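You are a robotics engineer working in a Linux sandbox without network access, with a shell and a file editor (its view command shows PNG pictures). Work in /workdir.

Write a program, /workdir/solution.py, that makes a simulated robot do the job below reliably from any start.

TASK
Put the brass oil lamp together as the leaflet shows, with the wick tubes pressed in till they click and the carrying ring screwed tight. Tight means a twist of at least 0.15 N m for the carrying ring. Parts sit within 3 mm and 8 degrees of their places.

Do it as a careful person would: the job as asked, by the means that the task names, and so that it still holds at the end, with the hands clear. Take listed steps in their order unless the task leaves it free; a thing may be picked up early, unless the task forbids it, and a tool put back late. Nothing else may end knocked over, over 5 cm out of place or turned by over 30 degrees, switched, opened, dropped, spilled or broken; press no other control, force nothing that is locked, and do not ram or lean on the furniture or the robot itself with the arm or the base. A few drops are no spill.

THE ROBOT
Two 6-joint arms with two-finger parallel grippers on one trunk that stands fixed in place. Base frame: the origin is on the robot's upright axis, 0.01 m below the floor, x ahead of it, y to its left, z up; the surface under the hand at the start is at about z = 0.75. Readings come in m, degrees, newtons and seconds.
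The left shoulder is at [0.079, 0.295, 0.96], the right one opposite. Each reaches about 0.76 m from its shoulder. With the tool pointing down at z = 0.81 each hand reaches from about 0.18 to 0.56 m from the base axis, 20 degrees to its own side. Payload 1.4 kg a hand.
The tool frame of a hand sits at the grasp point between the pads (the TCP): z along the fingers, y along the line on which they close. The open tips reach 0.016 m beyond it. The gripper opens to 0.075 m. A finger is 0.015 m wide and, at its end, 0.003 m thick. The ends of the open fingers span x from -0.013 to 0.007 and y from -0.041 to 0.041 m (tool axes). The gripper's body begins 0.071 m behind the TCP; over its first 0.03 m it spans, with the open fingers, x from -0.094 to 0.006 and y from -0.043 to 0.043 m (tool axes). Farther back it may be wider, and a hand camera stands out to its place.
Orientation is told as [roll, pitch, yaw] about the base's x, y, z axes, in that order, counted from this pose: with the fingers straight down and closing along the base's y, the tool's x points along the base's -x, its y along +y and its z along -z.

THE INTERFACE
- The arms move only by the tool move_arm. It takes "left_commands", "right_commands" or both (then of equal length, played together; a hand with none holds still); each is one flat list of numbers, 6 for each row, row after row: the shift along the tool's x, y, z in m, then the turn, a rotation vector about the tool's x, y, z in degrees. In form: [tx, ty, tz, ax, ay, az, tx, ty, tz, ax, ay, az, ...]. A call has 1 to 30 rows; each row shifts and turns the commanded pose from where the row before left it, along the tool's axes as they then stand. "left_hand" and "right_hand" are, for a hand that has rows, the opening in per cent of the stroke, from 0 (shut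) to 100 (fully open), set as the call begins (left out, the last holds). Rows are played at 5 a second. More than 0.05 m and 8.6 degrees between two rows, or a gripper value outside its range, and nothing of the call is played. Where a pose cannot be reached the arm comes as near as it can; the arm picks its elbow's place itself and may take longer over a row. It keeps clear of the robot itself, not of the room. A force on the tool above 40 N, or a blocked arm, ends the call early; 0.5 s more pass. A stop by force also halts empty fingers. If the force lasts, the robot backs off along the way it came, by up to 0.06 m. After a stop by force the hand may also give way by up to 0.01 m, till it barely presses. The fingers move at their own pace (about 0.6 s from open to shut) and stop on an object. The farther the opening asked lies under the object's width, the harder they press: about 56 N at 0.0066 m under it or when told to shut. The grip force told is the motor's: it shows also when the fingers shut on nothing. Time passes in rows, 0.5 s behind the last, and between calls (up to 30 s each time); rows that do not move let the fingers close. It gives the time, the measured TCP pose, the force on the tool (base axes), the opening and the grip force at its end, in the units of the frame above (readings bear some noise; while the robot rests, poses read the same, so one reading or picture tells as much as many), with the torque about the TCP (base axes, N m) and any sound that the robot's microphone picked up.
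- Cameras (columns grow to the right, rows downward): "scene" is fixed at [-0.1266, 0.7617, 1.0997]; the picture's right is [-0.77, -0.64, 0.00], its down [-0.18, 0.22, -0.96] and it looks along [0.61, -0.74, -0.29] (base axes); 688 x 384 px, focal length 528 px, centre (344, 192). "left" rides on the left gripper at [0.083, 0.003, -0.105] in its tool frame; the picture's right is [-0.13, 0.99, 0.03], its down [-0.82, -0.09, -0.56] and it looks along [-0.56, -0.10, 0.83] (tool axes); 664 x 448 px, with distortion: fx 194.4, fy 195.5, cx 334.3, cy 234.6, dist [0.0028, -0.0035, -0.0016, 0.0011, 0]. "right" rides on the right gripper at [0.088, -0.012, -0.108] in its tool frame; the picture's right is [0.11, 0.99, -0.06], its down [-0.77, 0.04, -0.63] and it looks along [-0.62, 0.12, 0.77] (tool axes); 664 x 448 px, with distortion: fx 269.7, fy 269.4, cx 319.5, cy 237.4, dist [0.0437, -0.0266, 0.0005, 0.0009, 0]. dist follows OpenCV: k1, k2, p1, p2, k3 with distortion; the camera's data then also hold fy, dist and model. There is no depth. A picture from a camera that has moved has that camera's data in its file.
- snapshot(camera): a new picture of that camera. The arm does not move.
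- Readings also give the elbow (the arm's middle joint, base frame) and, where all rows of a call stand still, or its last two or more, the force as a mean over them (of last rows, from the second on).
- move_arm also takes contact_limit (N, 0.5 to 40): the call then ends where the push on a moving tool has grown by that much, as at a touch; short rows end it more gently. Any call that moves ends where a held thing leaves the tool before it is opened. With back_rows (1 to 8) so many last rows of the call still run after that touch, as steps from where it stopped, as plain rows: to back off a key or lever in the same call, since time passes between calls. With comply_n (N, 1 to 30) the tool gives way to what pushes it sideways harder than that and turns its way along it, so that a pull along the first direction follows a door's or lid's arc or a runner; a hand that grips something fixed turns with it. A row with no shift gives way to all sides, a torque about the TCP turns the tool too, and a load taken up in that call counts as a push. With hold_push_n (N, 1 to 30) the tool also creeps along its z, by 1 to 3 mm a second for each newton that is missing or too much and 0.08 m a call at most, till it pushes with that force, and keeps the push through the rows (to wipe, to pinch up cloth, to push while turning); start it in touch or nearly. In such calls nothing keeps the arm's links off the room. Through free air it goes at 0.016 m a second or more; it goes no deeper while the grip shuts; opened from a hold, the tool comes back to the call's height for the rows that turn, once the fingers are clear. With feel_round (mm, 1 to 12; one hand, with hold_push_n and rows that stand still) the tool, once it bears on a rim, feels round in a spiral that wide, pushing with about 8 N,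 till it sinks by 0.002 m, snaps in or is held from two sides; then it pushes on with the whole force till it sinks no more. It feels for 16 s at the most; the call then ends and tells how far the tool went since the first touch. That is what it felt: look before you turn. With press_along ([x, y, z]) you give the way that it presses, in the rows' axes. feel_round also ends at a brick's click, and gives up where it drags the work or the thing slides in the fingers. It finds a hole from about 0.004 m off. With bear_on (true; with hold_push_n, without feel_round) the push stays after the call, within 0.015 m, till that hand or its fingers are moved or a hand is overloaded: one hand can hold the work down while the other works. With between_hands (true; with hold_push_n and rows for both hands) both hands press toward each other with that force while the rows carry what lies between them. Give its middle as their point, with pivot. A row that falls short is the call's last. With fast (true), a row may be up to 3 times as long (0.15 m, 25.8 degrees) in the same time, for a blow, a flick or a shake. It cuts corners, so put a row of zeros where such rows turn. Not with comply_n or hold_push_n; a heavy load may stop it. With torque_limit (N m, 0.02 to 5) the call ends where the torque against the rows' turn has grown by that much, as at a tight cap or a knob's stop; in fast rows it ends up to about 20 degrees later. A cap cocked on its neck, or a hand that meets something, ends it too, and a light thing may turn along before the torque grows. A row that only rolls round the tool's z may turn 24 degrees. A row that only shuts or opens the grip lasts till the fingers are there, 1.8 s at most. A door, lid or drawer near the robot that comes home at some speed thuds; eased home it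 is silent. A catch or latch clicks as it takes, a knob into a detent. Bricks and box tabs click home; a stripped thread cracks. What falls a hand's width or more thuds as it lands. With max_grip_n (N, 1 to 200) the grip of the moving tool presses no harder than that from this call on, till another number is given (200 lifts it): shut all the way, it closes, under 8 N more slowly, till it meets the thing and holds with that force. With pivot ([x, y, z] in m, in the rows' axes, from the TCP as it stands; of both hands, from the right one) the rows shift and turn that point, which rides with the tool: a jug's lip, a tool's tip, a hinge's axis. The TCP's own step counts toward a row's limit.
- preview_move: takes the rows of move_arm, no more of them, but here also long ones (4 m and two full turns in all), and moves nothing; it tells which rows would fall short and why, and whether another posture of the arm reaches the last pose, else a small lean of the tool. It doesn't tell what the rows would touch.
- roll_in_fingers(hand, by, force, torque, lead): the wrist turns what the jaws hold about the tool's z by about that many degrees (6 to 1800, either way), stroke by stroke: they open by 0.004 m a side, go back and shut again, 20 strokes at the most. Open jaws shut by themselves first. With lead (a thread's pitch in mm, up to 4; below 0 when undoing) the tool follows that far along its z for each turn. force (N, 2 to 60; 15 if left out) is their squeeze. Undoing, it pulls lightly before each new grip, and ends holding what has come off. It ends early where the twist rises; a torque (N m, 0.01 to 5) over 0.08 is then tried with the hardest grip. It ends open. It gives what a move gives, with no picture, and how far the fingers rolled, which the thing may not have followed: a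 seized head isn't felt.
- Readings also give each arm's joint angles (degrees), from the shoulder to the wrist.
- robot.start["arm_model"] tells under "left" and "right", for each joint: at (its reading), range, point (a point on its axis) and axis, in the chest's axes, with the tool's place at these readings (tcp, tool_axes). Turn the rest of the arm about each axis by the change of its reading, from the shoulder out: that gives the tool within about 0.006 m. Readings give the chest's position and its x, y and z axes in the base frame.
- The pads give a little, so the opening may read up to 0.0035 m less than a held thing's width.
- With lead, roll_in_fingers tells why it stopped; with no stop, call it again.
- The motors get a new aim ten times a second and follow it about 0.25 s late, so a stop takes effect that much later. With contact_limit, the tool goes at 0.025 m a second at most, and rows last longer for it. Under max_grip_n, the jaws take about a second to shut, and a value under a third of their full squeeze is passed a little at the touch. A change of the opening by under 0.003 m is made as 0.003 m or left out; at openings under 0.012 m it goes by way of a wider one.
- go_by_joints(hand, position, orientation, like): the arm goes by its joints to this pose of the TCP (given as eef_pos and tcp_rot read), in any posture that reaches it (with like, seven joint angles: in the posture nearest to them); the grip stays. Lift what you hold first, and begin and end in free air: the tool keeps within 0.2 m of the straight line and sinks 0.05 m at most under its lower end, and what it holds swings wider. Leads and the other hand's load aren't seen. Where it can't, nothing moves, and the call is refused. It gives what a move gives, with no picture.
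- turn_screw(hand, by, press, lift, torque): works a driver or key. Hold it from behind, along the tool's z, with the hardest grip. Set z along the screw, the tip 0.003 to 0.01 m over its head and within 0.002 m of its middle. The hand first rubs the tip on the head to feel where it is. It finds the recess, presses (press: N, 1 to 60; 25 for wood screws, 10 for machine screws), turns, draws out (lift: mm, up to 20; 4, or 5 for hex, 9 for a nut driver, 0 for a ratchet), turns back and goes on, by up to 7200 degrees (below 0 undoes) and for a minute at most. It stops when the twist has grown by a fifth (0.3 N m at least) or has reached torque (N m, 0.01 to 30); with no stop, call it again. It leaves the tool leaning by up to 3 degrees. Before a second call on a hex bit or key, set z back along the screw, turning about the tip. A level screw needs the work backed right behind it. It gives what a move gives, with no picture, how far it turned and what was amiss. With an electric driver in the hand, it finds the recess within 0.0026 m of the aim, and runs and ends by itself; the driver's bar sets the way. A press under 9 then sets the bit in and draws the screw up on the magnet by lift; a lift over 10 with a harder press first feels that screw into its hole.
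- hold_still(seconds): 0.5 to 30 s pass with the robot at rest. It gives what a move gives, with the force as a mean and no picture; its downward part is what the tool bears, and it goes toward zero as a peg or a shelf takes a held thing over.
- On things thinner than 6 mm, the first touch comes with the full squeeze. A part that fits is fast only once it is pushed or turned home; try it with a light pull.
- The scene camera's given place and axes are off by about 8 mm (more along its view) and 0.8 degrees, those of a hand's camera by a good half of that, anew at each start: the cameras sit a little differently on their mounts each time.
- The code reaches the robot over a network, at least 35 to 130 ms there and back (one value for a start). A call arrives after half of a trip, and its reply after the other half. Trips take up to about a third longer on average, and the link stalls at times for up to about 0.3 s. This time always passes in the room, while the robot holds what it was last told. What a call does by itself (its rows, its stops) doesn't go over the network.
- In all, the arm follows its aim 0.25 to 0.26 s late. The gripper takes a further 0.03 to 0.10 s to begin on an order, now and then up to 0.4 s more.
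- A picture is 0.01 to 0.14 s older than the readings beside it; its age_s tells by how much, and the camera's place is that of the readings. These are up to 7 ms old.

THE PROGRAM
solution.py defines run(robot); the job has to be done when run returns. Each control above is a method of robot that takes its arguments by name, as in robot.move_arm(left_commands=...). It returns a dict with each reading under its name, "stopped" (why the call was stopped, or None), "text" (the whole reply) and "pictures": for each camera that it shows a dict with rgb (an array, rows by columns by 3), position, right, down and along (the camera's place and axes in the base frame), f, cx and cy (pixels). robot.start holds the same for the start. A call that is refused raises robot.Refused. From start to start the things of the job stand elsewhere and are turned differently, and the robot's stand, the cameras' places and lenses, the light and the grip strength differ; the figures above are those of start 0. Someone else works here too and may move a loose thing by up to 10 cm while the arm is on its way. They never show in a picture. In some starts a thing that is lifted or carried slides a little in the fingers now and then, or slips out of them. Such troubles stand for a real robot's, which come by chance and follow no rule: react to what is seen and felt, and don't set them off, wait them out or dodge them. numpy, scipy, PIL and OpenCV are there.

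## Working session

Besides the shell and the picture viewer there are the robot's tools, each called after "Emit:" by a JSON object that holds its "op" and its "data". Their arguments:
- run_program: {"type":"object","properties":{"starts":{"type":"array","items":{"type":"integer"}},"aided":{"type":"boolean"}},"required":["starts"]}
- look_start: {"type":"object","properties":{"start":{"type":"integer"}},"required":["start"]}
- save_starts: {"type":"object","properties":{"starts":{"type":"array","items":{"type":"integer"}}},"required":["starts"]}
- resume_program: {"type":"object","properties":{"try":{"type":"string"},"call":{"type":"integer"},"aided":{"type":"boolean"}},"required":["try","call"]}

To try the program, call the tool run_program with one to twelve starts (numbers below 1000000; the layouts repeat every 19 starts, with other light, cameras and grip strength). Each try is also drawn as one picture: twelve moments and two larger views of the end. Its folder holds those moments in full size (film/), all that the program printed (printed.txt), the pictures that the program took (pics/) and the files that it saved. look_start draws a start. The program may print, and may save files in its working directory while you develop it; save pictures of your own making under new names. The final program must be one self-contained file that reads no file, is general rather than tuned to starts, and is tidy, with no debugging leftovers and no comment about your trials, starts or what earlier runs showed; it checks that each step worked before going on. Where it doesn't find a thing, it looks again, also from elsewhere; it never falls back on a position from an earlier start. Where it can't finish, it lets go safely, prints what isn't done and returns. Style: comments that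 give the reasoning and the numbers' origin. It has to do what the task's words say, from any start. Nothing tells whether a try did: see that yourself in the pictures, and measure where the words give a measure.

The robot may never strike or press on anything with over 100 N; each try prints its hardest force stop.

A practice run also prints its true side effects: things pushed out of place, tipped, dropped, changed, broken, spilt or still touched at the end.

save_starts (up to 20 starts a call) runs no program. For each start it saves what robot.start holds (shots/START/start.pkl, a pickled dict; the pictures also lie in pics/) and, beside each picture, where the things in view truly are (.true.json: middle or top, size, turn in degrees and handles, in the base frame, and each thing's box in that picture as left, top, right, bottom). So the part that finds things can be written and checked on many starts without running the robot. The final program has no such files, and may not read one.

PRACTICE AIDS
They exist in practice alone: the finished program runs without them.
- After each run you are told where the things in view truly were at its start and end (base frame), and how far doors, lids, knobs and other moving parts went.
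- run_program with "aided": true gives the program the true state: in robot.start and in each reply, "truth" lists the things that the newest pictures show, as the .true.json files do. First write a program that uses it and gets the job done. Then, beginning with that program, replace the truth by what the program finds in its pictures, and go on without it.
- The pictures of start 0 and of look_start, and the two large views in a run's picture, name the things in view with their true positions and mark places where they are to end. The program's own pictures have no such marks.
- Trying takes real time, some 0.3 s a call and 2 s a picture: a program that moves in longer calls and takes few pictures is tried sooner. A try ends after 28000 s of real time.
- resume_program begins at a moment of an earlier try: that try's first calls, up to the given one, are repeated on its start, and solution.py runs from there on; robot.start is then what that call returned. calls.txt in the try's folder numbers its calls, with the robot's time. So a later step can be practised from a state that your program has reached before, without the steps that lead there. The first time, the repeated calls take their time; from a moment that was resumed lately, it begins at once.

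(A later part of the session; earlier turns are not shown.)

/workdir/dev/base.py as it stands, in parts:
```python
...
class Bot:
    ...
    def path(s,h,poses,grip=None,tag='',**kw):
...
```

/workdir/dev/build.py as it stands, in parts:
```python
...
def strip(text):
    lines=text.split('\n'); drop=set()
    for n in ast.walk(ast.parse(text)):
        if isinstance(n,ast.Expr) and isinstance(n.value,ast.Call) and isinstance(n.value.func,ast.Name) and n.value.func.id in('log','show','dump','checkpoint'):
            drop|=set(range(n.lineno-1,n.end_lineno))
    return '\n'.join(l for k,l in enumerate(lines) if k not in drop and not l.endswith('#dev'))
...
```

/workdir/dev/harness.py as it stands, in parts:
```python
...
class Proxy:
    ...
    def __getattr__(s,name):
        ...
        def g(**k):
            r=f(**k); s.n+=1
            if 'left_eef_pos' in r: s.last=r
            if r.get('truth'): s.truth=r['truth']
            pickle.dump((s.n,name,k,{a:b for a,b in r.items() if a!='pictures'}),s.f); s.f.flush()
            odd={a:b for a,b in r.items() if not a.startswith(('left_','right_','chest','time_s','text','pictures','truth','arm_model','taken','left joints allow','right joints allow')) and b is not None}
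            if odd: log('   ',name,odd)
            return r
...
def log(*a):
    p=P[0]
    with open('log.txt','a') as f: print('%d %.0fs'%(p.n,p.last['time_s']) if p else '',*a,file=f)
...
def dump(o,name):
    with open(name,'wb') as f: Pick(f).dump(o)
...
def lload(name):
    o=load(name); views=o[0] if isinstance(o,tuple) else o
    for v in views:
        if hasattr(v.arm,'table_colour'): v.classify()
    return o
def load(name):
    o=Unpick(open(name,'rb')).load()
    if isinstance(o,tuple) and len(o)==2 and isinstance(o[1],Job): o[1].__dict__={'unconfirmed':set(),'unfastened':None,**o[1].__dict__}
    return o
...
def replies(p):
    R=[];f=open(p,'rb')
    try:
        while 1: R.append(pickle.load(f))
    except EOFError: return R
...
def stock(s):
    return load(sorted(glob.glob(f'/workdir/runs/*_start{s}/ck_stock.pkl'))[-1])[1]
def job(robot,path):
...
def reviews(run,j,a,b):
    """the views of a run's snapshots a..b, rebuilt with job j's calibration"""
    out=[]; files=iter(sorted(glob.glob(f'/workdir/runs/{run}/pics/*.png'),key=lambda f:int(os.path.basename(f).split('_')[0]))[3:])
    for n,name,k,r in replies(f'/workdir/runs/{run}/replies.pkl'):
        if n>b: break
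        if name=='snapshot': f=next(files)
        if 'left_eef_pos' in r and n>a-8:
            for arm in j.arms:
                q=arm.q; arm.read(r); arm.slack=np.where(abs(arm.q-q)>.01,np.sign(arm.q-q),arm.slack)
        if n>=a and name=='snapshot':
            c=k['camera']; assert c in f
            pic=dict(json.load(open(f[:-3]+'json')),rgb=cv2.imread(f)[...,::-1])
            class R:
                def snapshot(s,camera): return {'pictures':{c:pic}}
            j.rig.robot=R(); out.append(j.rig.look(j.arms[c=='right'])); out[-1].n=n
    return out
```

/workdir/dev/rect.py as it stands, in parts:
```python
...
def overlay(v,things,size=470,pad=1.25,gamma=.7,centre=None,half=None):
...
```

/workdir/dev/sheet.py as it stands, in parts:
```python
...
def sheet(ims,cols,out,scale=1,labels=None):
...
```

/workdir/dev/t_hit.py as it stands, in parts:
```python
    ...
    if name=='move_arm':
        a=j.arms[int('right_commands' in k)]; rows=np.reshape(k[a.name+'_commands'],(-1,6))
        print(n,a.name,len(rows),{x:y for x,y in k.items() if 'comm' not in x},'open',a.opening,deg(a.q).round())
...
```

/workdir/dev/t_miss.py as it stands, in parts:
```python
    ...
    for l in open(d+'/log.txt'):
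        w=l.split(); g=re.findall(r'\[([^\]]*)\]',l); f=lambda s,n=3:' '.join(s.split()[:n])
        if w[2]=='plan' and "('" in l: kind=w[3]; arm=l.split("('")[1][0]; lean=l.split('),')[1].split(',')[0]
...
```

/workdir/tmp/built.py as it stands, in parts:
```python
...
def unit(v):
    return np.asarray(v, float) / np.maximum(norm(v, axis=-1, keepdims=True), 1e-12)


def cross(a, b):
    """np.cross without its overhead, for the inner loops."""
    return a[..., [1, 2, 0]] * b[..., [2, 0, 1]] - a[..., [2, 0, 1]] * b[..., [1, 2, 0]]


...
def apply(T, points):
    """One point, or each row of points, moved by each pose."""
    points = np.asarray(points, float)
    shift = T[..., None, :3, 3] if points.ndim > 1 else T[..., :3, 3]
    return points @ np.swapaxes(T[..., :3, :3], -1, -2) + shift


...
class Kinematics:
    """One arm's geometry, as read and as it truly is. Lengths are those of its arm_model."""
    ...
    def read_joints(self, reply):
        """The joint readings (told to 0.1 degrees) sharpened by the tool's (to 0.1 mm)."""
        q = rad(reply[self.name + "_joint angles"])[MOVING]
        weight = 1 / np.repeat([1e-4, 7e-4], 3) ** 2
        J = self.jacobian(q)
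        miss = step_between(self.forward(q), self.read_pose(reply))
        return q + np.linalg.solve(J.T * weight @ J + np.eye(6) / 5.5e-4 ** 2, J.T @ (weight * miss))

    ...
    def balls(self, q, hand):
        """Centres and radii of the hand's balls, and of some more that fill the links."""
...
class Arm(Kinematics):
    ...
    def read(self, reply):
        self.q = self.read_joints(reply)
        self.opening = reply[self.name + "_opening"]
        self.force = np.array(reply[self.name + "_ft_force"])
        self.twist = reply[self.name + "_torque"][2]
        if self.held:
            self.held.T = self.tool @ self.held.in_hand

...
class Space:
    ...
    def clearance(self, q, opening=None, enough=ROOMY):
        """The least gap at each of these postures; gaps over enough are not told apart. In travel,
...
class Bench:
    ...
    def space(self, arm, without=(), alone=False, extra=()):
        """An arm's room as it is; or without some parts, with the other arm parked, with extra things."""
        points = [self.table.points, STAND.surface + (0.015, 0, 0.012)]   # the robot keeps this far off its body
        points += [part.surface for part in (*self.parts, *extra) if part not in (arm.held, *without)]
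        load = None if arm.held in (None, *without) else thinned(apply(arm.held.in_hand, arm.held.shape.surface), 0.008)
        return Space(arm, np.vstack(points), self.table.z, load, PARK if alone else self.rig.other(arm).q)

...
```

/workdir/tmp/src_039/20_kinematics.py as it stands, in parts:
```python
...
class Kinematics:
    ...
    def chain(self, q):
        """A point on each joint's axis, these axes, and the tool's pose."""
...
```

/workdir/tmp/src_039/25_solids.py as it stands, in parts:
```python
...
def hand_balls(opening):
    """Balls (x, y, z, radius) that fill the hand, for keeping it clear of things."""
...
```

```bash
cd /workdir && grep -h -B0 -A1 "'snap'\|'click'" runs/03[789]_*/log.txt | grep pushed | awk '{print $4}' | sort | uniq -c; sed -n '196,250p' runs/039_start7/log.txt | grep -v "would meet" | cut -c1-190; sed -n 1,60p src/20_kinematics.py
```

```text
     22 12
     38 20
      6 28
      3 34
552 921s plan tube [0.566 0.278 0.74 ] 90 None
552 921s plan tube [0.328 0.104 0.74 ] 90 ('right', 1.64, (0, 0, 15.5), 90, array([ 0.39 , -0.009,  0.866]), 0)
552 921s plan tube [ 0.615 -0.014  0.739] 90 ('left', 7.22, (0, 0, 15.5), -42, array([ 0.39 , -0.009,  0.866]), 0)
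561 941s refit tube [ 0.3 -0.   0.1] [0.42 0.37]
561 941s plan tube [0.328 0.104 0.74 ] 90 ('right', 1.64, (0, 0, 15.5), 90, array([ 0.39 , -0.009,  0.866]), 0)
566 954s refit tube [-0.2  0.1  0.1] [0.47 0.38 0.48]
567 956s   arrived [0.5 0.3 1.2] [  4.1   0.7 -34.9]
569 959s   closed 0.0152 [ 2.4  1.2  4.5  3.6 -4.9 -5. ]
572 967s mass 0.015308783378545946
577 973s   sought in hand 0.25 0.35 [-16.   4.  -8.  69. 333.  90.]
577 973s measure [-16.8   5.8  -7.   72.2 407.1  98.3] lamp [ 1.1 -2.2 -2.1 21.3] [ 0.39 -0.01] [0.33 0.5 ]
577 973s RETRY a straight move is out of the right arm's reach
605 1021s    yaw font 0.0 81.9
605 1021s RETRY the tube cannot be put in as it is held
612 1039s     move_arm {'the right forearm leant on something, up to 13 N': ''}
634 1083s    yaw font -1.0 81.9
634 1083s RETRY the tube cannot be put in as it is held
636 1086s SETBACK the tube is not put in 
636 1086s checkpoint setback3 rss 476 117 cpu 120 00:00
660 1126s    yaw font 0.0 82.0
660 1126s plan tube [0.566 0.278 0.74 ] 90 None
660 1126s plan tube [0.326 0.107 0.74 ] 90 ('right', 1.56, (0, 0, 15.5), 90, array([ 0.388, -0.009,  0.866]), 0)
660 1126s plan tube [ 0.615 -0.014  0.739] 90 ('left', 7.22, (0, 0, 15.5), -42, array([ 0.388, -0.009,  0.866]), 0)
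668 1144s refit tube [-3.9  1.9  1.4] [0.11 0.05]
668 1144s SETBACK the tube is no longer where it was 
668 1144s checkpoint setback4 rss 476 123 cpu 124 00:01
682 1165s    yaw font 0.0 82.0
682 1165s hunt ['tube'] [0.3219 0.1086]
699 1192s    densest 1.2
711 1208s     guesses [0.314 0.119 0.741] t89 0.75 t88~ 0.69 t89 0.37 t89 0.37 c89 0.33 t87~ 0.31 t87~ 0.30 c0 0.30
711 1208s found tube [0.315 0.121 0.741] 0.75 z 0.6
711 1208s plan tube [0.566 0.278 0.74 ] 90 None
711 1208s plan tube [ 0.615 -0.014  0.739] 90 ('left', 7.22, (0, 0, 15.5), -42, array([ 0.388, -0.009,  0.866]), 0)
711 1208s plan tube [0.315 0.121 0.741] 90 ('right', 1.94, (0, 0, 15.5), 90, array([ 0.388, -0.009,  0.866]), 0)
717 1219s refit tube [ 0.1  0.1 -0.1] [0.54 0.54]
717 1219s plan tube [0.315 0.121 0.74 ] 90 ('right', 1.99, (0, 0, 15.5), 90, array([ 0.388, -0.009,  0.866]), 0)
722 1234s refit tube [-0.1  0.1  0.2] [0.51 0.53 0.37]
724 1237s   arrived [-0.4  0.8 -1. ] [  0.8  -0.6 -42.2]
726 1239s   closed 0.0149 [-1.   0.3 -0.9 -6.1 -4.7  3.1]
729 1248s mass 0.034703083664158745
# -------------------------------------------------------------- kinematics

DOWN = np.diag([-1.0, 1.0, -1.0])   # the tool's axes at orientation [0, 0, 0]
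MOVING = [0, 1, 3, 4, 5, 6]         # the third of the seven joints is locked
STROKE = 0.075
PARK = rad([-38, -5, 97, 78, 90, 0])   # high and to the arm's own side
JOINT_COST = np.array([1, 1, 0.8, 0.5, 0.5, 0.4])

# How the true arm differs from its readings: (usual value, spread) in rad, m
# and N m. The calibration finds this robot's own values.
ERRORS = {
    "zero": ([0] * 6, [.005, .006, .006, .06, .05, .06]),                   # each joint's
    "mount": ([0] * 6, [.004] * 3 + [.006] * 3),                            # the camera's
    "flex": ([0, .0007, .0003, .0053, .0125, 0], [0, .0002, .0005, .001, .002, 0]),
    "play": ([.0028, .001, .0005, .0008, .0015, .0012], [.0003] + [.0002] * 5),
    "flop": ([0, .002, 0, .0018, .0007, 0], [0, 0, 0, .0003, .0003, 0]),    # play taken up by weight
    "base": ([0] * 6, [.01] * 3 + [.012] * 3),                              # the whole arm's
}
ERROR_MEAN, ERROR_SPREAD = (np.array([e[k] for e in ERRORS.values()], float) for k in (0, 1))


def hand_pose(place, toward, lean, roll=0.0):
    """Fingers leaning from straight down toward an azimuth, the camera behind and below."""
    return pose(place) @ spin(Z, toward) @ spin(-Y, lean) @ pose(R=DOWN) @ spin(Z, roll)


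class Kinematics:
    """One arm's geometry, as read and as it truly is. Lengths are those of its arm_model."""

    UPPER, FORE, CRANK, WRIST, TOOL, ASIDE = 0.264, 0.245, 0.06, 0.074, 0.1663, 0.044
    FLANGE = np.array([[0, 0, 1.0], [0, 1, 0], [-1, 0, 0]])

    def __init__(self, name, start):
        model = start["arm_model"][name]
        self.name = name
        self.sign = np.sign(model["axis"][0][2])
        self.root = np.r_[model["point"][0][:2], 0] + np.round(start["chest position"], 3)
        self.low, self.high = rad(model["range"])[MOVING].T
        self.errors = ERROR_MEAN.copy()
        self.level = np.eye(4)   # from the calibration's frame to one whose z is square to the table
        self.mount = inv(self.read_pose(start)) @ picture_pose(start["pictures"][name])

    def read_pose(self, reply):
        R = Rotation.from_euler("xyz", reply[self.name + "_tcp_rot"], degrees=True).as_matrix()
        return pose(reply[self.name + "_eef_pos"], R @ DOWN)

    def read_joints(self, reply):
        """The joint readings (told to 0.1 degrees) sharpened by the tool's (to 0.1 mm)."""
        q = rad(reply[self.name + "_joint angles"])[MOVING]
        weight = 1 / np.repeat([1e-4, 7e-4], 3) ** 2
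        J = self.jacobian(q)
        miss = step_between(self.forward(q), self.read_pose(reply))
        return q + np.linalg.solve(J.T * weight @ J + np.eye(6) / 5.5e-4 ** 2, J.T @ (weight * miss))

    def chain(self, q):
        """A point on each joint's axis, these axes, and the tool's pose."""
        s = self.sign
        local = np.array([s * Z, Y, Y, Y, -s * Z, s * X])
        links = spin(local, q - np.array([0, 0, 1, 0, 1, 0]) * np.pi / 2)
        links[..., :3, 3] = [self.root, 0.02 * X, self.UPPER * Z, (self.FORE, 0, self.CRANK), self.WRIST * X, 0 * X]
```

```bash
cd /workdir && for r in runs/03[789]_*; do echo -n "$(basename $r): "; grep -h -A1 "'snap'\|'click'" $r/log.txt | grep pushed | awk '{printf $4" "}'; echo; done; cd dev; cat > t_a.py <<'EOF'
from rect import *
views,arm,lamp,parts,focus,start=lload('/workdir/runs/039_start7/d_0577_m_tube.pkl')
t=arm.held
ims=[overlay(v,[t]+lamp,450,centre=focus,half=.05) for v in views]
ims+= [cv2.resize(v.rgb[::-1,::-1,::-1],(450,450)) for v in views]
sheet(ims,4,'/workdir/tmp/s.png')
EOF
python t_a.py
```

```text
037_start0: 12 12 20 20 
037_start10: 20 20 
037_start2: 
037_start3: 28 20 20 20 
037_start5: 12 20 12 12 
038_start1: 
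038_start12: 
038_start13: 
038_start15: 
038_start18: 12 12 20 20 
038_start4: 12 28 20 20 
038_start6: 20 20 28 20 
038_start7: 
038_start8: 20 12 20 20 
038_start9: 
039_start1: 20 12 12 20 
039_start10: 12 20 20 12 
039_start11: 12 20 34 12 
039_start12: 20 20 20 
039_start13: 28 20 20 20 
039_start15: 20 28 12 34 
039_start17: 12 12 20 28 
039_start2: 20 20 34 20 
039_start7: 20 12 12 20 
039_start9: 12 20 12 20 
```

View /workdir/tmp/s.png

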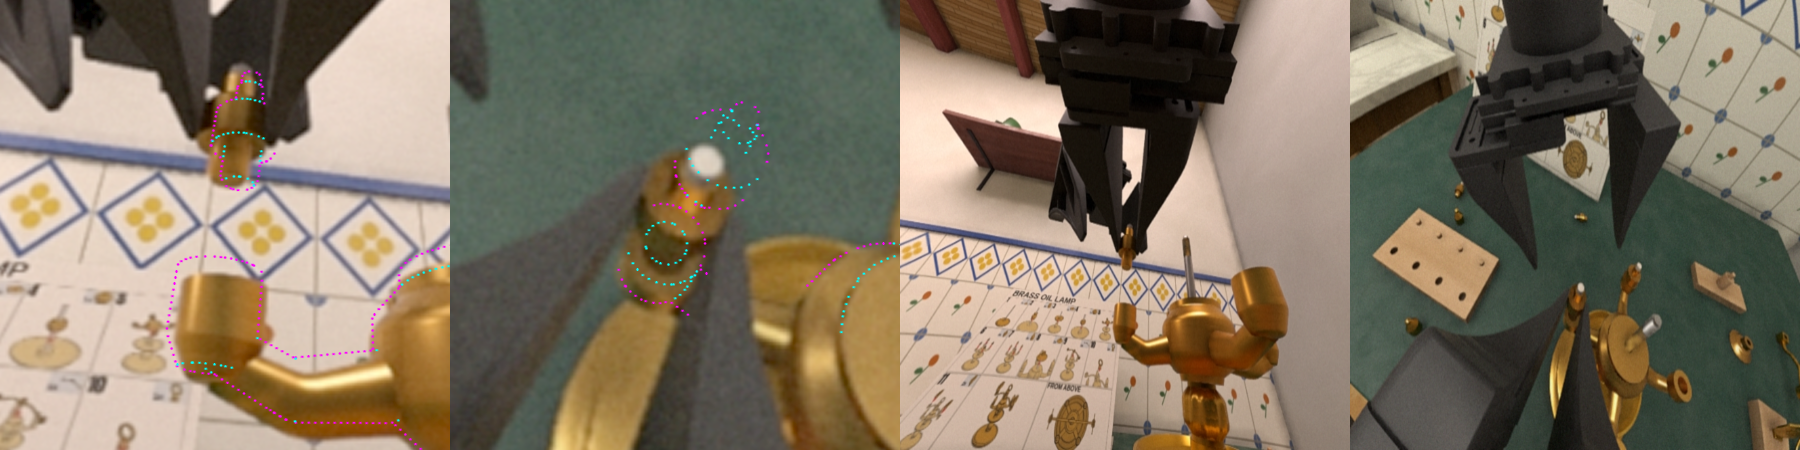

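```bash
cd /workdir/dev && sed -n 60,72p ../src/20_kinematics.py; grep -n "def hand_balls" -B28 -A22 ../src/25_solids.py; cat > t_a.py <<'EOF'
from rect import *
def pts(arm):
    p,ax,T=arm.chain(arm.q)
    s=np.linspace(0,1,25)[:,None]
    hb=hand_balls(arm.opening)
    return dict(base=(p[1]+s*(-.1*Z),0),upper=(p[1]+s*(p[2]-p[1]),0),fore=(p[2]+s*(p[3]-p[2]),0),wr=(p[3]+s*(p[4]-p[3]),0),mot=(p[4]-s*.055*arm.sign*ax[4],0),hand=(apply(T,hb[:,:3]),hb[:,3]))
for run in sorted(glob.glob('/workdir/runs/03[789]_*')):
    if not os.path.exists(run+'/ck_stock.pkl') or not re.search('would meet|leant',open(run+'/log.txt').read()): continue
    j=load(run+'/ck_stock.pkl')[1]; seen=0
    for n,name,k,r in replies(run+'/replies.pkl'):
        if 'left_eef_pos' not in r: continue
        m=re.search(r"would meet the other arm; short by ([\d.]+)|leant on",r['text'])
        if m:
            seen+=1
            if seen>14 and 'leant' not in m[0]: continue
            for a in j.arms: a.read(r)
            A,B=[pts(a) for a in j.arms]; out=[]
            for ka,(pa,ra) in A.items():
                for kb,(pb,rb) in B.items():
                    d=norm(pa[:,None]-pb,axis=2)-np.reshape(ra,(-1,1))-rb
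                    out.append((d.min()-.04*(ka!='hand')-.04*(kb!='hand'),ka,kb,d.min(),np.unravel_index(d.argmin(),d.shape)))
            out.sort(key=lambda x:x[0])
            rows=len(k.get('left_commands',k.get('right_commands',[])))//6
            print(run[-11:],n,m[0][-6:],re.findall(r'row (\d+)',r['text'])[:1],rows,round(float(j.space(j.arms[0]).clearance(j.arms[0].q,None,.1))*1000),[(a,b,round(d*1000),int(i[0]),int(i[1])) for _,a,b,d,i in out[:2]])
EOF
python t_a.py
```

```text
        links[..., :3, 3] = [self.root, 0.02 * X, self.UPPER * Z, (self.FORE, 0, self.CRANK), self.WRIST * X, 0 * X]
        for k in range(1, 6):
            links[..., k, :, :] = links[..., k - 1, :, :] @ links[..., k, :, :]
        tool = links[..., 5, :, :] @ pose((self.TOOL, 0, -self.ASIDE), self.FLANGE)
        return links[..., :3, 3], (links[..., :3, :3] @ local[..., None])[..., 0], tool

    def forward(self, q):
        return self.chain(q)[2]

    def jacobian(self, q, point=(0, 0, 0)):
        """How a point of the tool shifts, and the tool turns, with each joint."""
        points, axes, T = self.chain(q)
        return np.swapaxes(np.concatenate([cross(axes, apply(T, [point]) - points), axes], -1), -1, -2)
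82-    """A lump turned about z from pairs of radius and height (mm)."""
83-    radii, heights = np.reshape(profile, (-1, 2)).T
84-    circle = heading(compass(4 * int(3 + np.sqrt(radii.max()))))
85-    return (radii[:, None, None] * circle + heights[:, None, None] * Z).reshape(-1, 3) * MM
86-
87-
88-def block(xs, ys, zs):
89-    return grid(xs, ys, zs) * MM
90-
91-
92-# The gripper in tool axes (mm), measured in the other hand's pictures. A finger is a wedge:
93-# at each z it spans from its slanted back edge to x = 6, and has this thickness.
94-FINGER_Z, FINGER_BACK, FINGER_THICK = np.array(
95-    [(-66, -94, 25), (-53, -94, 24), (-33, -57, 15.5), (-10, -29, 6.5), (16, -5, 3)], float).T
96-FINGER = Solid([np.vstack([block((FINGER_BACK[i], 6), (0, FINGER_THICK[i]), [FINGER_Z[i]]) for i in (k, k + 1)])
97-                for k in range(4)])
98-FINGERS = FINGER, Solid([lump * (1, -1, 1) for lump in FINGER.lumps])
99-PALM = Solid([block((-94, 6), (-43, 43), (-65, -87)), lathed(29, -87, 29, -200) - 0.044 * X])
100-CAMERA = Solid([block((-20, 88), (-5, 5), (-118, -128)), block((74, 102), (-12, 12), (-107, -135))])
101-# The plate that bears the arms (in pieces, as a camera sees only some of it) and the shoulders, in the base frame.
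102-STAND = Solid([block((90, 166), (y, y + 86), (750, 860)) for y in range(-430, 430, 86)]
103-              + [lathed(50, 860, 50, 1000) + (0.079, y, 0) for y in (-0.295, 0.295)])
104-
105-
106-def hand_solids(tool, opening):
107-    return [(FINGERS[0], tool @ pose(Y * opening / 2)), (FINGERS[1], tool @ pose(-Y * opening / 2)), (PALM, tool)]
108-
109-
110:def hand_balls(opening):
111-    """Balls (x, y, z, radius) that fill the hand, for keeping it clear of things."""
112-    finger = []
113-    for z in (14.5, 11, 7, 3, -2, -8, -14, -22, -32, -44, -56):
114-        r = np.interp(z, FINGER_Z, FINGER_THICK) / 2
115-        back = np.interp(z, FINGER_Z, FINGER_BACK) + r
116-        finger += [(x, 500 * opening + r, z, r) for x in np.linspace(back, 6 - r, int(-back / (2 + r)) + 2)]
117-    finger = np.array(finger)
118-    return MM * np.vstack([finger, finger * (1, -1, 1, 1),
119-                           grid(np.linspace(-85, -3, 5), np.linspace(-34, 34, 5), [-77], [12]),
120-                           grid([-44], [0], [-110, -140, -175], [32]),
121-                           grid(np.arange(-5, 70, 10), [0], [-123], [7]), [(88, 0, -121, 17), (-85, 0, -98, 18)]])
/038_start4 943  0.004 ['1'] 6 13 [('hand', 'mot', 58, 126, 24), ('hand', 'hand', 38, 78, 148)]
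039_start12 3230  0.014 ['17'] 21 24 [('hand', 'upper', 49, 64, 19), ('hand', 'fore', 67, 62, 0)]
039_start12 3232  0.006 ['1'] 11 24 [('hand', 'upper', 49, 64, 19), ('hand', 'fore', 67, 62, 0)]
039_start12 3237  0.007 ['10'] 17 40 [('hand', 'upper', 42, 62, 16), ('hand', 'fore', 91, 96, 0)]
039_start12 3239  0.008 ['9'] 15 51 [('hand', 'fore', 101, 64, 1), ('hand', 'upper', 101, 64, 24)]
039_start12 3244  0.003 ['10'] 17 40 [('hand', 'upper', 42, 62, 16), ('hand', 'fore', 91, 96, 0)]
039_start12 3261  0.011 ['17'] 21 25 [('hand', 'upper', 50, 64, 19), ('hand', 'fore', 68, 62, 0)]
039_start12 3263  0.009 ['9'] 14 44 [('hand', 'fore', 92, 2, 1), ('hand', 'upper', 93, 2, 24)]
039_start12 3264  0.012 ['1'] 8 43 [('hand', 'fore', 91, 2, 1), ('hand', 'upper', 92, 2, 24)]
039_start12 3266  0.028 ['1'] 8 43 [('hand', 'fore', 91, 2, 1), ('hand', 'upper', 92, 2, 24)]
039_start12 3268 y 0.01 ['1'] 20 43 [('hand', 'fore', 91, 2, 1), ('hand', 'upper', 92, 2, 24)]
039_start12 3270  0.007 ['1'] 14 43 [('hand', 'fore', 91, 2, 1), ('hand', 'upper', 92, 2, 24)]
039_start12 3272  0.004 ['1'] 23 43 [('hand', 'fore', 91, 2, 1), ('hand', 'upper', 92, 2, 24)]
039_start12 3274  0.004 ['7'] 27 32 [('hand', 'upper', 81, 64, 24), ('hand', 'fore', 81, 64, 0)]
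039_start12 3276  0.005 ['13'] 16 28 [('hand', 'upper', 45, 64, 18), ('hand', 'fore', 70, 62, 0)]
039_start12 3291 ant on [] 24 100 [('hand', 'mot', 434, 123, 24), ('hand', 'fore', 437, 123, 24)]
/039_start2 1204  0.005 ['2'] 3 16 [('hand', 'mot', 50, 55, 24), ('hand', 'hand', 32, 16, 143)]
/039_start2 1288  0.005 ['2'] 3 19 [('hand', 'mot', 52, 55, 24), ('hand', 'hand', 34, 22, 143)]
/039_start2 1320  0.008 ['2'] 3 11 [('hand', 'mot', 45, 55, 24), ('hand', 'hand', 32, 16, 143)]
/039_start7 584  0.008 ['18'] 23 27 [('hand', 'fore', 89, 61, 19), ('hand', 'wr', 103, 60, 0)]
/039_start7 585  0.019 ['1'] 7 28 [('hand', 'fore', 90, 61, 18), ('hand', 'wr', 104, 60, 0)]
/039_start7 593  0.038 ['7'] 17 53 [('hand', 'fore', 110, 61, 6), ('hand', 'upper', 124, 61, 24)]
/039_start7 595  0.018 ['1'] 23 53 [('hand', 'fore', 109, 61, 6), ('hand', 'upper', 123, 61, 24)]
/039_start7 597  0.008 ['5'] 8 24 [('hand', 'fore', 85, 61, 12), ('hand', 'upper', 92, 160, 24)]
/039_start7 599  0.026 ['2'] 14 26 [('hand', 'fore', 86, 61, 12), ('hand', 'upper', 96, 160, 24)]
/039_start7 612 ant on [] 23 23 [('hand', 'fore', 82, 160, 4), ('hand', 'hand', 49, 16, 160)]
/039_start7 616  0.011 ['8'] 19 20 [('hand', 'fore', 67, 0, 17), ('hand', 'wr', 100, 0, 0)]
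/039_start7 618  0.009 ['1'] 11 21 [('hand', 'fore', 68, 0, 17), ('hand', 'wr', 102, 0, 0)]
/039_start7 620  0.023 ['13'] 25 36 [('hand', 'fore', 84, 2, 9), ('hand', 'upper', 127, 2, 24)]
/039_start7 621  0.022 ['1'] 15 36 [('hand', 'fore', 85, 2, 9), ('hand', 'upper', 127, 2, 24)]
/039_start7 631  0.007 ['14'] 21 29 [('hand', 'fore', 83, 0, 11), ('hand', 'wr', 131, 55, 0)]
/039_start7 632  0.005 ['10'] 22 43 [('hand', 'fore', 87, 0, 13), ('hand', 'upper', 117, 64, 24)]
/039_start7 634  0.009 ['1'] 13 42 [('hand', 'fore', 86, 0, 14), ('hand', 'upper', 117, 64, 24)]
```

```bash
cd /workdir/dev && grep -h "leant" ../runs/0*/log.txt | cut -c1-150 | sort | uniq | tail -12; cat > t_a.py <<'EOF'
from rect import *
np.set_printoptions(suppress=True,linewidth=200)
for run,c in (('039_start7',612),('039_start12',3291)):
    run='/workdir/runs/'+run
    j=load(run+'/ck_05.pkl')[1]
    for n,name,k,r in replies(run+'/replies.pkl'):
        if c-7<=n<=c+2 and 'left_eef_pos' in r:
            print(n,name,[a for a in k][:1],k.get('hand',''),r['time_s'],np.round(r['left_joint angles']),np.round(r['right_joint angles']),r['right_eef_pos'],r['left_eef_pos'])
            if n==c: print(r['text'][-300:])
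print(deg(j.arms[1].low),deg(j.arms[1].high))
EOF
python t_a.py
```

```text
300 528s     move_arm {'stopped': 'stopped in row 20 (right hand): the arm was blocked (hand on something outside); the commanded pose is now the meas
3278 4849s     move_arm {'left hand out of reach, approached as far as the arm can': 'row 9 (row 9: the arm would meet the other arm; short by 0.016 m
3291 4871s     move_arm {'the right forearm leant on something, up to 5 N': ''}
612 1039s     move_arm {'the right forearm leant on something, up to 13 N': ''}
606 move_arm ['right_commands']  1023.0 [ 25.  45.   0.  53.  84.  42. -96.] [ 62.  63.   0.  48.  62.  93. -41.] [0.3278, 0.1242, 0.8066] [0.4295, 0.02, 0.9517]
607 move_arm ['right_commands']  1024.6 [ 25.  45.   0.  53.  84.  42. -96.] [ 62.  61.   0.  46.  65.  93. -41.] [0.3279, 0.1227, 0.8285] [0.4295, 0.02, 0.9517]
608 go_by_joints ['hand'] left 1025.5 [ 26.  45.   0.  53.  84.  42. -96.] [ 62.  61.   0.  46.  65.  93. -41.] [0.3278, 0.1227, 0.8285] [0.4288, 0.0196, 0.9529]
609 move_arm ['left_commands']  1029.5 [ -6.  20.   0.  51.  87.  66. -48.] [ 62.  61.   0.  46.  65.  93. -41.] [0.3278, 0.1227, 0.8286] [0.4473, 0.3046, 1.1132]
610 move_arm ['left_commands']  1033.1 [-38.  -5.   0.  97.  78.  90.  -0.] [ 62.  61.   0.  46.  65.  93. -41.] [0.3278, 0.1227, 0.8286] [0.2511, 0.4494, 1.0308]
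611 go_by_joints ['hand'] left 1034.1 [-38.  -5.   0.  97.  78.  90.  -0.] [ 62.  61.   0.  46.  65.  93. -41.] [0.3278, 0.1227, 0.8286] [0.2511, 0.4489, 1.0305]
612 move_arm ['left_commands']  1039.2 [42. 29.  0. 66. 67. 83. 84.] [ 62.  61.   0.  46.  66.  93. -41.] [0.3281, 0.124, 0.832] [0.3625, -0.0602, 1.0061]
ngles: [62.1, 61.0, 0.0, 46.3, 65.5, 93.3, -41.3]
right_elbow: [0.177, -0.0781, 1.088]
left joints allow a turn about the tool's z of: [0.0, -30.0]
the right forearm leant on something, up to 13 N
chest position: [0.0001, -0.0001, 0.96]
chest axes: [[1.0, 0.0, 0.0], [0.0, 1.0, 0.0], [0.0, 0.0, 1.0]]
614 go_by_joints ['hand'] left 1040.4 [42. 29.  0. 66. 67. 83. 84.] [ 62.  61.   0.  46.  66.  93. -41.] [0.3281, 0.124, 0.832] [0.3633, -0.0594, 1.0065]
3284 move_arm ['left_commands']  4858.3 [ 64. -13.   0. 100.  54. 104.  91.] [ 37.  67.   0.  49.  28. 128.  40.] [0.5952, 0.0073, 0.8045] [0.2115, -0.0228, 1.0933]
3285 go_by_joints ['hand'] left 4859.1 [ 64. -13.   0. 100.  54. 103.  91.] [ 37.  67.   0.  49.  28. 128.  40.] [0.5952, 0.0073, 0.8045] [0.2103, -0.025, 1.0939]
3286 move_arm ['left_commands']  4860.1 [ 62. -16.   0. 108.  47. 100.  92.] [ 37.  67.   0.  49.  28. 128.  40.] [0.5952, 0.0073, 0.8045] [0.2159, -0.0215, 1.0802]
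3287 go_by_joints ['hand'] left 4860.9 [ 62. -16.   0. 108.  47. 100.  92.] [ 37.  67.   0.  49.  28. 128.  40.] [0.5952, 0.0073, 0.8045] [0.2158, -0.0239, 1.0822]
3288 move_arm ['left_commands']  4864.3 [ 84.  14.   0.  83.  59. 130.  59.] [ 37.  67.   0.  49.  28. 128.  40.] [0.5952, 0.0073, 0.8045] [0.1765, -0.0939, 1.0323]
3290 go_by_joints ['hand'] left 4865.7 [ 84.  13.   0.  83.  59. 130.  59.] [ 37.  67.   0.  49.  28. 128.  40.] [0.5952, 0.0073, 0.8045] [0.1769, -0.0938, 1.0326]
3291 move_arm ['left_commands']  4871.1 [-38.  -5.   0.  97.  78.  90.   0.] [ 37.  67.   0.  49.  28. 128.  40.] [0.5955, 0.0061, 0.8032] [0.2508, 0.4492, 1.029]
 angles: [37.1, 67.4, 0.0, 49.4, 27.7, 127.5, 39.9]
right_elbow: [0.2701, -0.141, 1.0609]
left joints allow a turn about the tool's z of: [120.0, -130.0]
the right forearm leant on something, up to 5 N
chest position: [-0.0, -0.0, 0.96]
chest axes: [[1.0, 0.0, 0.0], [0.0, 1.0, 0.0], [0.0, 0.0, 1.0]]
3292 go_by_joints ['hand'] right 4872.0 [-38.  -5.   0.  97.  78.  90.  -0.] [ 37.  67.   0.  49.  28. 128.  40.] [0.5962, 0.0056, 0.804] [0.2507, 0.449, 1.029]
3293 move_arm ['right_commands']  4877.9 [-38.  -5.   0.  97.  78.  90.  -0.] [ 45.  33.   0.  87.  63. 131. -87.] [0.4413, -0.1207, 0.9404] [0.2507, 0.449, 1.029]
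[-148.  -88.    2.  -88.    2. -118.] [173. 118. 175.  88. 178. 118.]
```

```bash
cd /workdir/dev && cat > t_a.py <<'EOF'
from rect import *
ims=[]
for s in (0,7):
    st=pickle.load(open(f'/workdir/shots/{s}/start.pkl','rb')); pic=st['pictures']['scene']; k=2.5
    im=cv2.resize(np.ascontiguousarray(pic['rgb'][...,::-1]),None,fx=k,fy=k,interpolation=cv2.INTER_CUBIC)
    for name in ('left','right'):
        a=Kinematics(name,st); q=a.read_joints(st); p,ax,T=a.chain(q)
        d=p[3]-p[2]; cr=p[2]+.06*unit(.06*d+.245*np.cross(d,ax[2]))
        c,r=a.balls(q,hand_balls(.075))
        sets=[(c[-8:],r[-8:],(0,0,255)),(np.linspace(cr,p[3],6)[1:],[.035]*5,(0,255,0)),(np.linspace(p[1],p[2],6),[.035]*6,(255,0,0))]
        for C,Rr,col in sets:
            for x,rr in zip(C,Rr):
                v=x-pic['position']; z=v@pic['along']
                cv2.circle(im,(int(k*(pic['cx']+pic['f']*(v@pic['right'])/z)),int(k*(pic['cy']+pic['f']*(v@pic['down'])/z))),int(k*pic['f']*rr/z),col,1,cv2.LINE_AA)
    ims.append(im[:700,700:1600])
sheet(ims,2,'/workdir/tmp/s.png')
EOF
python t_a.py
```

```text
(no output)
```

View /workdir/tmp/s.png

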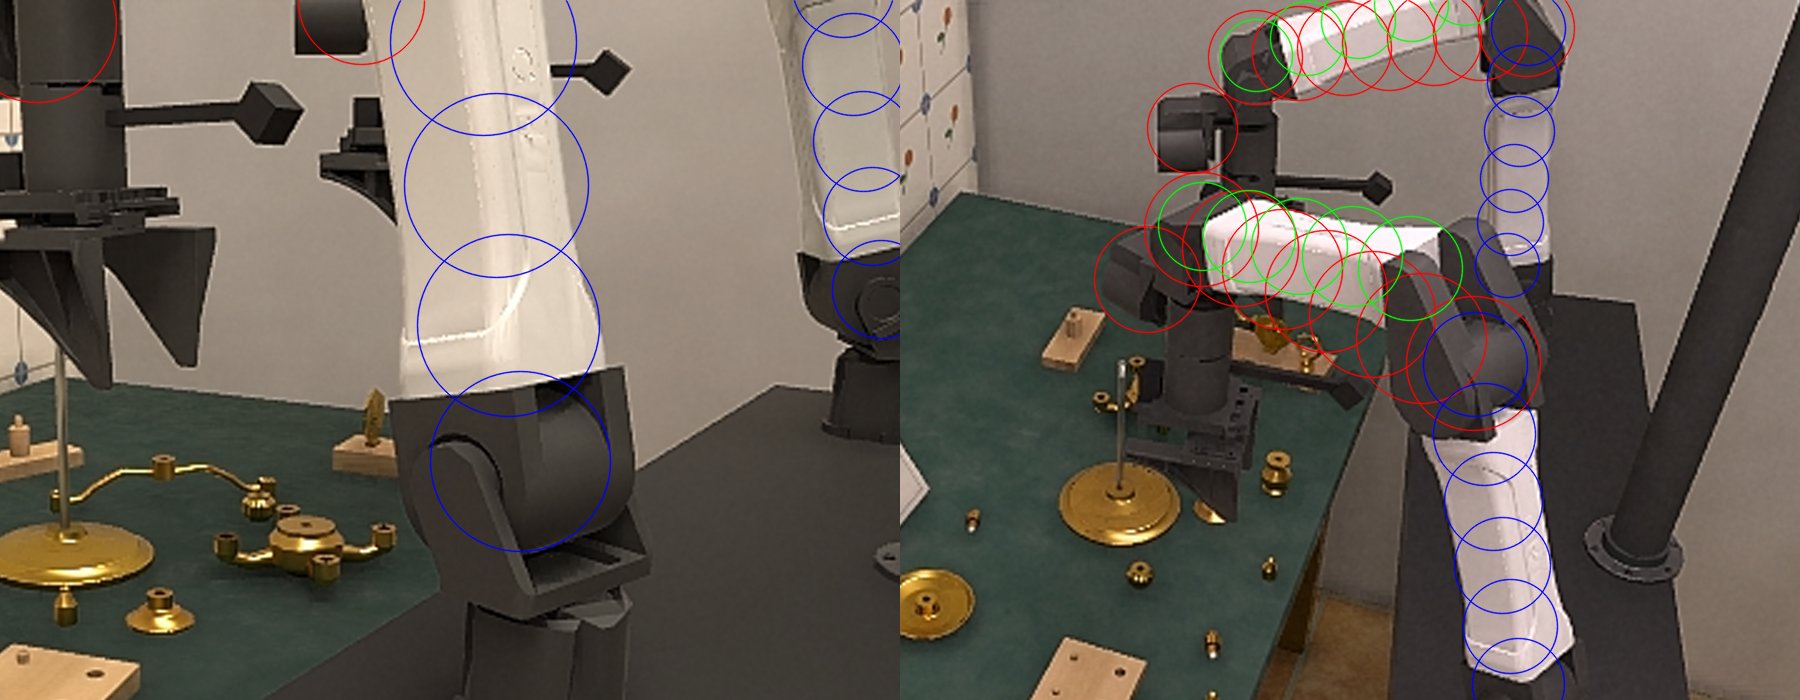

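```bash
cd /workdir/dev && cat ed.py && cat > t_a.py <<'EOF'
from rect import *
import collections
rows=[]
for run in sorted(glob.glob('/workdir/runs/03[89]_*')):
    if run.endswith('039_start12'): continue
    L=open(run+'/log.txt').read().splitlines(); cur=None
    for l in L:
        w=l.split()
        if len(w)<3: continue
        if w[2]=='mass': cur=dict(run=run,miss=0,first=None,ok=False,lk=[]); rows.append(cur)
        elif cur and w[2]=='measure':
            cur['first']=cur['first'] or int(w[0]); cur['lk'].append([float(x) for x in re.findall(r'\[([^\]]*)\]',l)[2].split()])
        elif cur and w[2]=='missed': cur['miss']+=1
        elif cur and w[2]=='lowered': cur['ok']=True
D=collections.defaultdict(list)
for r in rows:
    if not r['first']: continue
    f=glob.glob(r['run']+'/d_%04d_m_*.pkl'%r['first'])
    if not f: continue
    views,arm,lamp,parts,focus,start=load(f[0])
    d=[unit(v.place-focus) for v in views]
    D[arm.held.kind].append((round(deg(np.arcsin(d[1][2]))),round(deg(np.arccos(d[0]@d[1]))),round(norm(views[1].place-focus)*100),r['miss'],round(np.mean(r['lk'],0)[1],2),r['run'][-11:].replace('_start',':').strip('/'),r['first']))
pickle.dump(D,open('/workdir/tmp/ins.pkl','wb'))
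for k,v in D.items():
    a=np.array([x[:5] for x in v],float)
    print(k,len(v),'misses',a[:,3].sum(),' | '.join('%d-%d: n%d m%.2f l%.2f'%(lo,hi,m.sum(),a[m,3].mean(),a[m,4].mean()) for lo,hi in ((-30,15),(15,30),(30,45),(45,60),(60,91)) for m in [(a[:,0]>=lo)&(a[:,0]<hi)] if m.any()))
    print('    ',[tuple(map(lambda y:y if isinstance(y,str) else float(y),x)) for x in v if x[3]>=3])
EOF
python t_a.py
```

```text
def sub(path,a,b,n=1):
    path=find(path); s=open(path).read(); assert a in s,(path,a); open(path,'w').write(s.replace(a,b) if n==0 else s.replace(a,b,n))
def find(p):
    import glob
    return glob.glob(f'/workdir/src/{p}_*.py')[0] if isinstance(p,int) else p
def between(path,a,b,new):
    path=find(path); s=open(path).read(); i=s.index(a); j=s.index(b,i+1) if b else len(s); open(path,'w').write(s[:i]+new+s[j:])
baluster 15 misses 2.0 -30-15: n11 m0.09 l0.64 | 15-30: n4 m0.25 l0.53
     []
dish 15 misses 11.0 -30-15: n14 m0.71 l0.60 | 15-30: n1 m1.00 l0.59
     [(13.0, 103.0, 23.0, 5.0, 0.58, '038:12', 317.0)]
ball 14 misses 2.0 -30-15: n9 m0.22 l0.47 | 15-30: n5 m0.00 l0.45
     []
font 13 misses 2.0 -30-15: n13 m0.15 l0.59
     []
tube 55 misses 35.0 -30-15: n11 m1.27 l0.38 | 15-30: n26 m0.65 l0.31 | 30-45: n14 m0.29 l0.35 | 45-60: n3 m0.00 l0.22 | 60-91: n1 m0.00 l-0.01
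     [(43.0, 120.0, 22.0, 3.0, 0.39, '038:18', 518.0), (29.0, 110.0, 19.0, 3.0, 0.34, '038:8', 457.0), (29.0, 86.0, 22.0, 3.0, 0.14, '039:13', 521.0), (29.0, 93.0, 19.0, 4.0, 0.19, '039:15', 677.0), (6.0, 94.0, 19.0, 5.0, 0.48, '039:2', 656.0), (12.0, 121.0, 19.0, 7.0, 0.33, '039:7', 838.0)]
cap 52 misses 2.0 -30-15: n43 m0.00 l0.42 | 15-30: n7 m0.29 l0.32 | 30-45: n2 m0.00 l0.34
     []
lid 13 misses 9.0 -30-15: n12 m0.75 l0.45 | 15-30: n1 m0.00 l0.41
     [(6.0, 115.0, 23.0, 4.0, 0.57, '039:1', 859.0)]
arm 20 misses 14.0 -30-15: n19 m0.74 l0.54 | 15-30: n1 m0.00 l0.60
     [(13.0, 122.0, 23.0, 7.0, 0.32, '039:11', 865.0), (6.0, 73.0, 23.0, 4.0, 0.69, '039:2', 1232.0)]
ring 13 misses 1.0 -30-15: n3 m0.00 l0.66 | 15-30: n9 m0.11 l0.52 | 30-45: n1 m0.00 l0.53
     []
shield 26 misses 24.0 -30-15: n11 m1.00 l0.62 | 15-30: n15 m0.87 l0.42
     [(6.0, 106.0, 23.0, 5.0, 0.49, '038:18', 1155.0), (7.0, 93.0, 23.0, 5.0, 0.73, '039:10', 1192.0), (29.0, 84.0, 22.0, 3.0, 0.33, '039:13', 1105.0), (29.0, 78.0, 22.0, 3.0, 0.37, '039:7', 1537.0)]
```

```bash
cd /workdir && f(){ echo "== $1 $2"; awk -v a=$2 '$1>=a' runs/$1/log.txt | awk '/lowered|RETRY/{print; exit} {print}' | grep -E "trimmed|entered|missed|lowered|RETRY" | sed -E 's/ +/ /g; s/^[0-9]+ [0-9]+s //' | awk '{gsub(/\[|\]/," "); $0=$0; printf "%s %s %s %s%s", substr($1,1,1),$2,$3,$4, ($1=="missed"?" tilt " $5 " " $6 " " $7 "\n":" | ")}'; echo; }; f 039_start7 838; f 039_start11 865; f 039_start2 656; f 039_start15 677; f 039_start1 859; f 039_start10 1192; f 039_start2 1232; f 038_start12 317
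```

```text
== 039_start7 838
t 0.1 -0.8 2.5 | e -0.6 -0.7 -1.4 | m -1.9 -1.5 -0. tilt 1.6 17.8 -7.
t -0.2 -0.1 3.3 | e 0.2 0.2 -1.6 | m 0.6 1.5 -0.9 tilt -0.4 -1.2 12.9
t -0. -0.6 4. | e -1.3 -0. -3.3 | m 0.6 0.5 -1.7 tilt 4.4 14. -5.6
t 0.1 -0.5 2.6 | e -0.7 -0.9 -0.8 | m -3. -1.9 0. tilt -6.8 0.6 -18.7
t 0.2 -0.4 3. | e 0.3 -0.1 -1.6 | m 2.3 1.2 -0.3 tilt 1.2 11.2 -6.8
t -0.3 -0.2 3.4 | e -0.2 0.6 -2.4 | m -1. -0.8 -1.2 tilt 3.4 -14.5 -13.4
t 0.9 -0.3 2.8 | e 0.1 0.2 -2.9 | m 1.1 0.5 -1.5 tilt 8.3 1.9 8.7
R the tube does | 
== 039_start11 865
t 0.3 -0.2 3.1 | e 0.3 1.7 -2.1 | m 1.3 0.4 -1.6 tilt -14.9 -3.1 3.
t 0.2 -0.1 3.9 | e -0.7 0.6 -2. | m 0.3 -0.4 -1.7 tilt -19.4 -0.1 0.4
t -0.1 0. 2.3 | e -0.2 1.2 -2.7 | m 0.5 1. -1.8 tilt -10.4 10.1 -1.8
t -0.3 0.1 2.2 | e -0.4 2.2 -2.1 | m 0.5 2.1 -2. tilt -7. 9. 10.5
t -0.1 -0.4 4.2 | e 0. 0.6 -1.9 | m -0.8 1.2 -1.6 tilt -3. 18. -1.2
t 0.1 -0.2 1.7 | e -0.5 0.9 -2.6 | m -0.2 0.4 -1.8 tilt -9.3 13.8 -1.3
t 0.1 -0. 4. | e -1.1 -0.1 -2.7 | m -0.3 -0.8 -1.8 tilt -18.5 11.5 -5.6
R the arm does | 
== 039_start2 656
t 0.3 -0.2 2.8 | e -0.1 -0.3 -2.6 | m -0.8 -1.4 -2. tilt -35.4 34.6 -9.7
t 0.9 -0.2 3. | e -0.3 0.3 -3.2 | m -0.9 -0.8 -1.9 tilt -27.7 29.1 -4.5
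t -0.4 -0.2 3.5 | e -1.3 0.1 -1.3 | m -2.2 -1.5 -0.4 tilt -34.9 26.6 -9.8
t 0.3 -0.1 2.2 | e -0.7 -0. -3.7 | m -0.6 -0.1 -1.9 tilt -30.4 41.4 -23.2
t 0.3 0. 3.1 | e -0.5 0.5 -2. | m -1. 0.3 -1. tilt -12.2 19.8 12.1
t 0.6 -0.8 3.3 | e -0.8 0.1 -4.5 | l 0.0 0.4 -0.7 | 
== 039_start15 677
t 0.4 -0.4 1.7 | e 0.4 0.3 -1.5 | m -0.7 -0.1 -1. tilt 54.1 18.8 -27.8
t 0.2 -0.7 3.3 | e 0.1 -0.2 -0.6 | m -1.5 -0.7 -0.2 tilt 51.8 22. -33.7
t 0.4 -0.2 3.1 | e 0.3 0.4 -1.5 | m -0.8 -0. -1.2 tilt 48.5 20.5 -28.
t 0. -0.5 1.9 | e 0.5 0.6 -1.1 | m -1. -0.3 -0.8 tilt 45.7 16.8 -28.8
t -0.4 -1. 3.9 | e -0.4 0.6 -6.4 | l 0.0 1. 0.3 | 
== 039_start1 859
t 0.3 -0.2 2.7 | e 0.9 0.1 -2.5 | m -0.7 -0.4 -1.7 tilt -8.9 20.7 1.4
t -0.4 -0.7 2.4 | e -0.8 -0.8 -2.9 | m -1.1 -1. -1.3 tilt -1.3 26.2 -11.3
t -0.1 -0.3 2.3 | e 0.3 -0.1 -3.3 | m -0.5 -0.5 -2.1 tilt -2.3 20.9 -7.2
t 1. -1.1 3.8 | e 1.1 -0.4 -2.3 | m -0.2 -1.3 -1.5 tilt 2.1 21.9 -7.6
t 0.2 -0.5 4.1 | e -0.3 -0. -4.6 | l 0.0227 1.1 0.5 | 
== 039_start10 1192
t 0.2 0.2 4.4 | e -0.6 0.1 -0.1 | m -1.3 0.6 0.7 tilt 0.8 13.6 -18.8
t 0.4 0.4 3.9 | e -0.2 0.2 0.2 | m 0.3 -1.5 0.7 tilt 0.4 8.3 0.8
t 0.5 0.3 4. | e -0.2 0. 0.1 | m -0.7 1.3 1.1 tilt -12.3 7.4 -2.
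t 0.3 0.3 2.6 | e -0.2 0.3 0.6 | m 0.6 -1.4 0.6 tilt 7. 5.3 2.8
t 0. 0.2 3.2 | e 0.3 -1.1 -1.3 | m -0.1 0. -0.9 tilt -17.7 4.2 -6.5
t 0.6 0.4 4.4 | e -0.8 0.7 -5. | l 0.0 0.1 -0.4 | 
== 039_start2 1232
t 0.4 -0.3 2.9 | e -0. -0.6 -1.5 | m -0.4 -0.4 -1.2 tilt -16.7 9.7 5.9
t 1.5 -0.8 11. | e 1.1 -1.8 6.7 | m 1.6 -2.9 6.6 tilt -18.5 -17. -5.2
t 1.2 -0.9 8.9 | e 0.6 -1.6 4.5 | m 1.1 -2. 4.7 tilt -18.2 -3. 0.5
t 0.8 0.6 11.8 | e 0.3 0.3 7.4 | m 0.1 0. 7.3 tilt -5.9 -9.1 -0.9
R the right arm | 
== 038_start12 317
t True 0.3 -0. | e 0.1 -0.2 -2. | m -0.2 -0.3 -1.1 tilt 4.5 6.5 2.
t False 0.9 -1.1 | e 0.5 -1.2 -0.7 | m 1.3 -0.8 0.3 tilt 2. 0.5 9.5
t False 0.7 0.7 | e 0.9 0.8 -0.8 | m 1.6 0.3 0.6 tilt 9.3 -1.8 8.1
t False 0.3 -1.2 | e 0.5 -1.6 -1.1 | m 0.2 -1.4 -0.8 tilt 14.4 10.2 -0.3
t False -0.1 -0.7 | e -0.2 -0.9 -1.1 | m -0.3 -1. -0.5 tilt 9.1 1.8 -1.6
R the dish does | 
```

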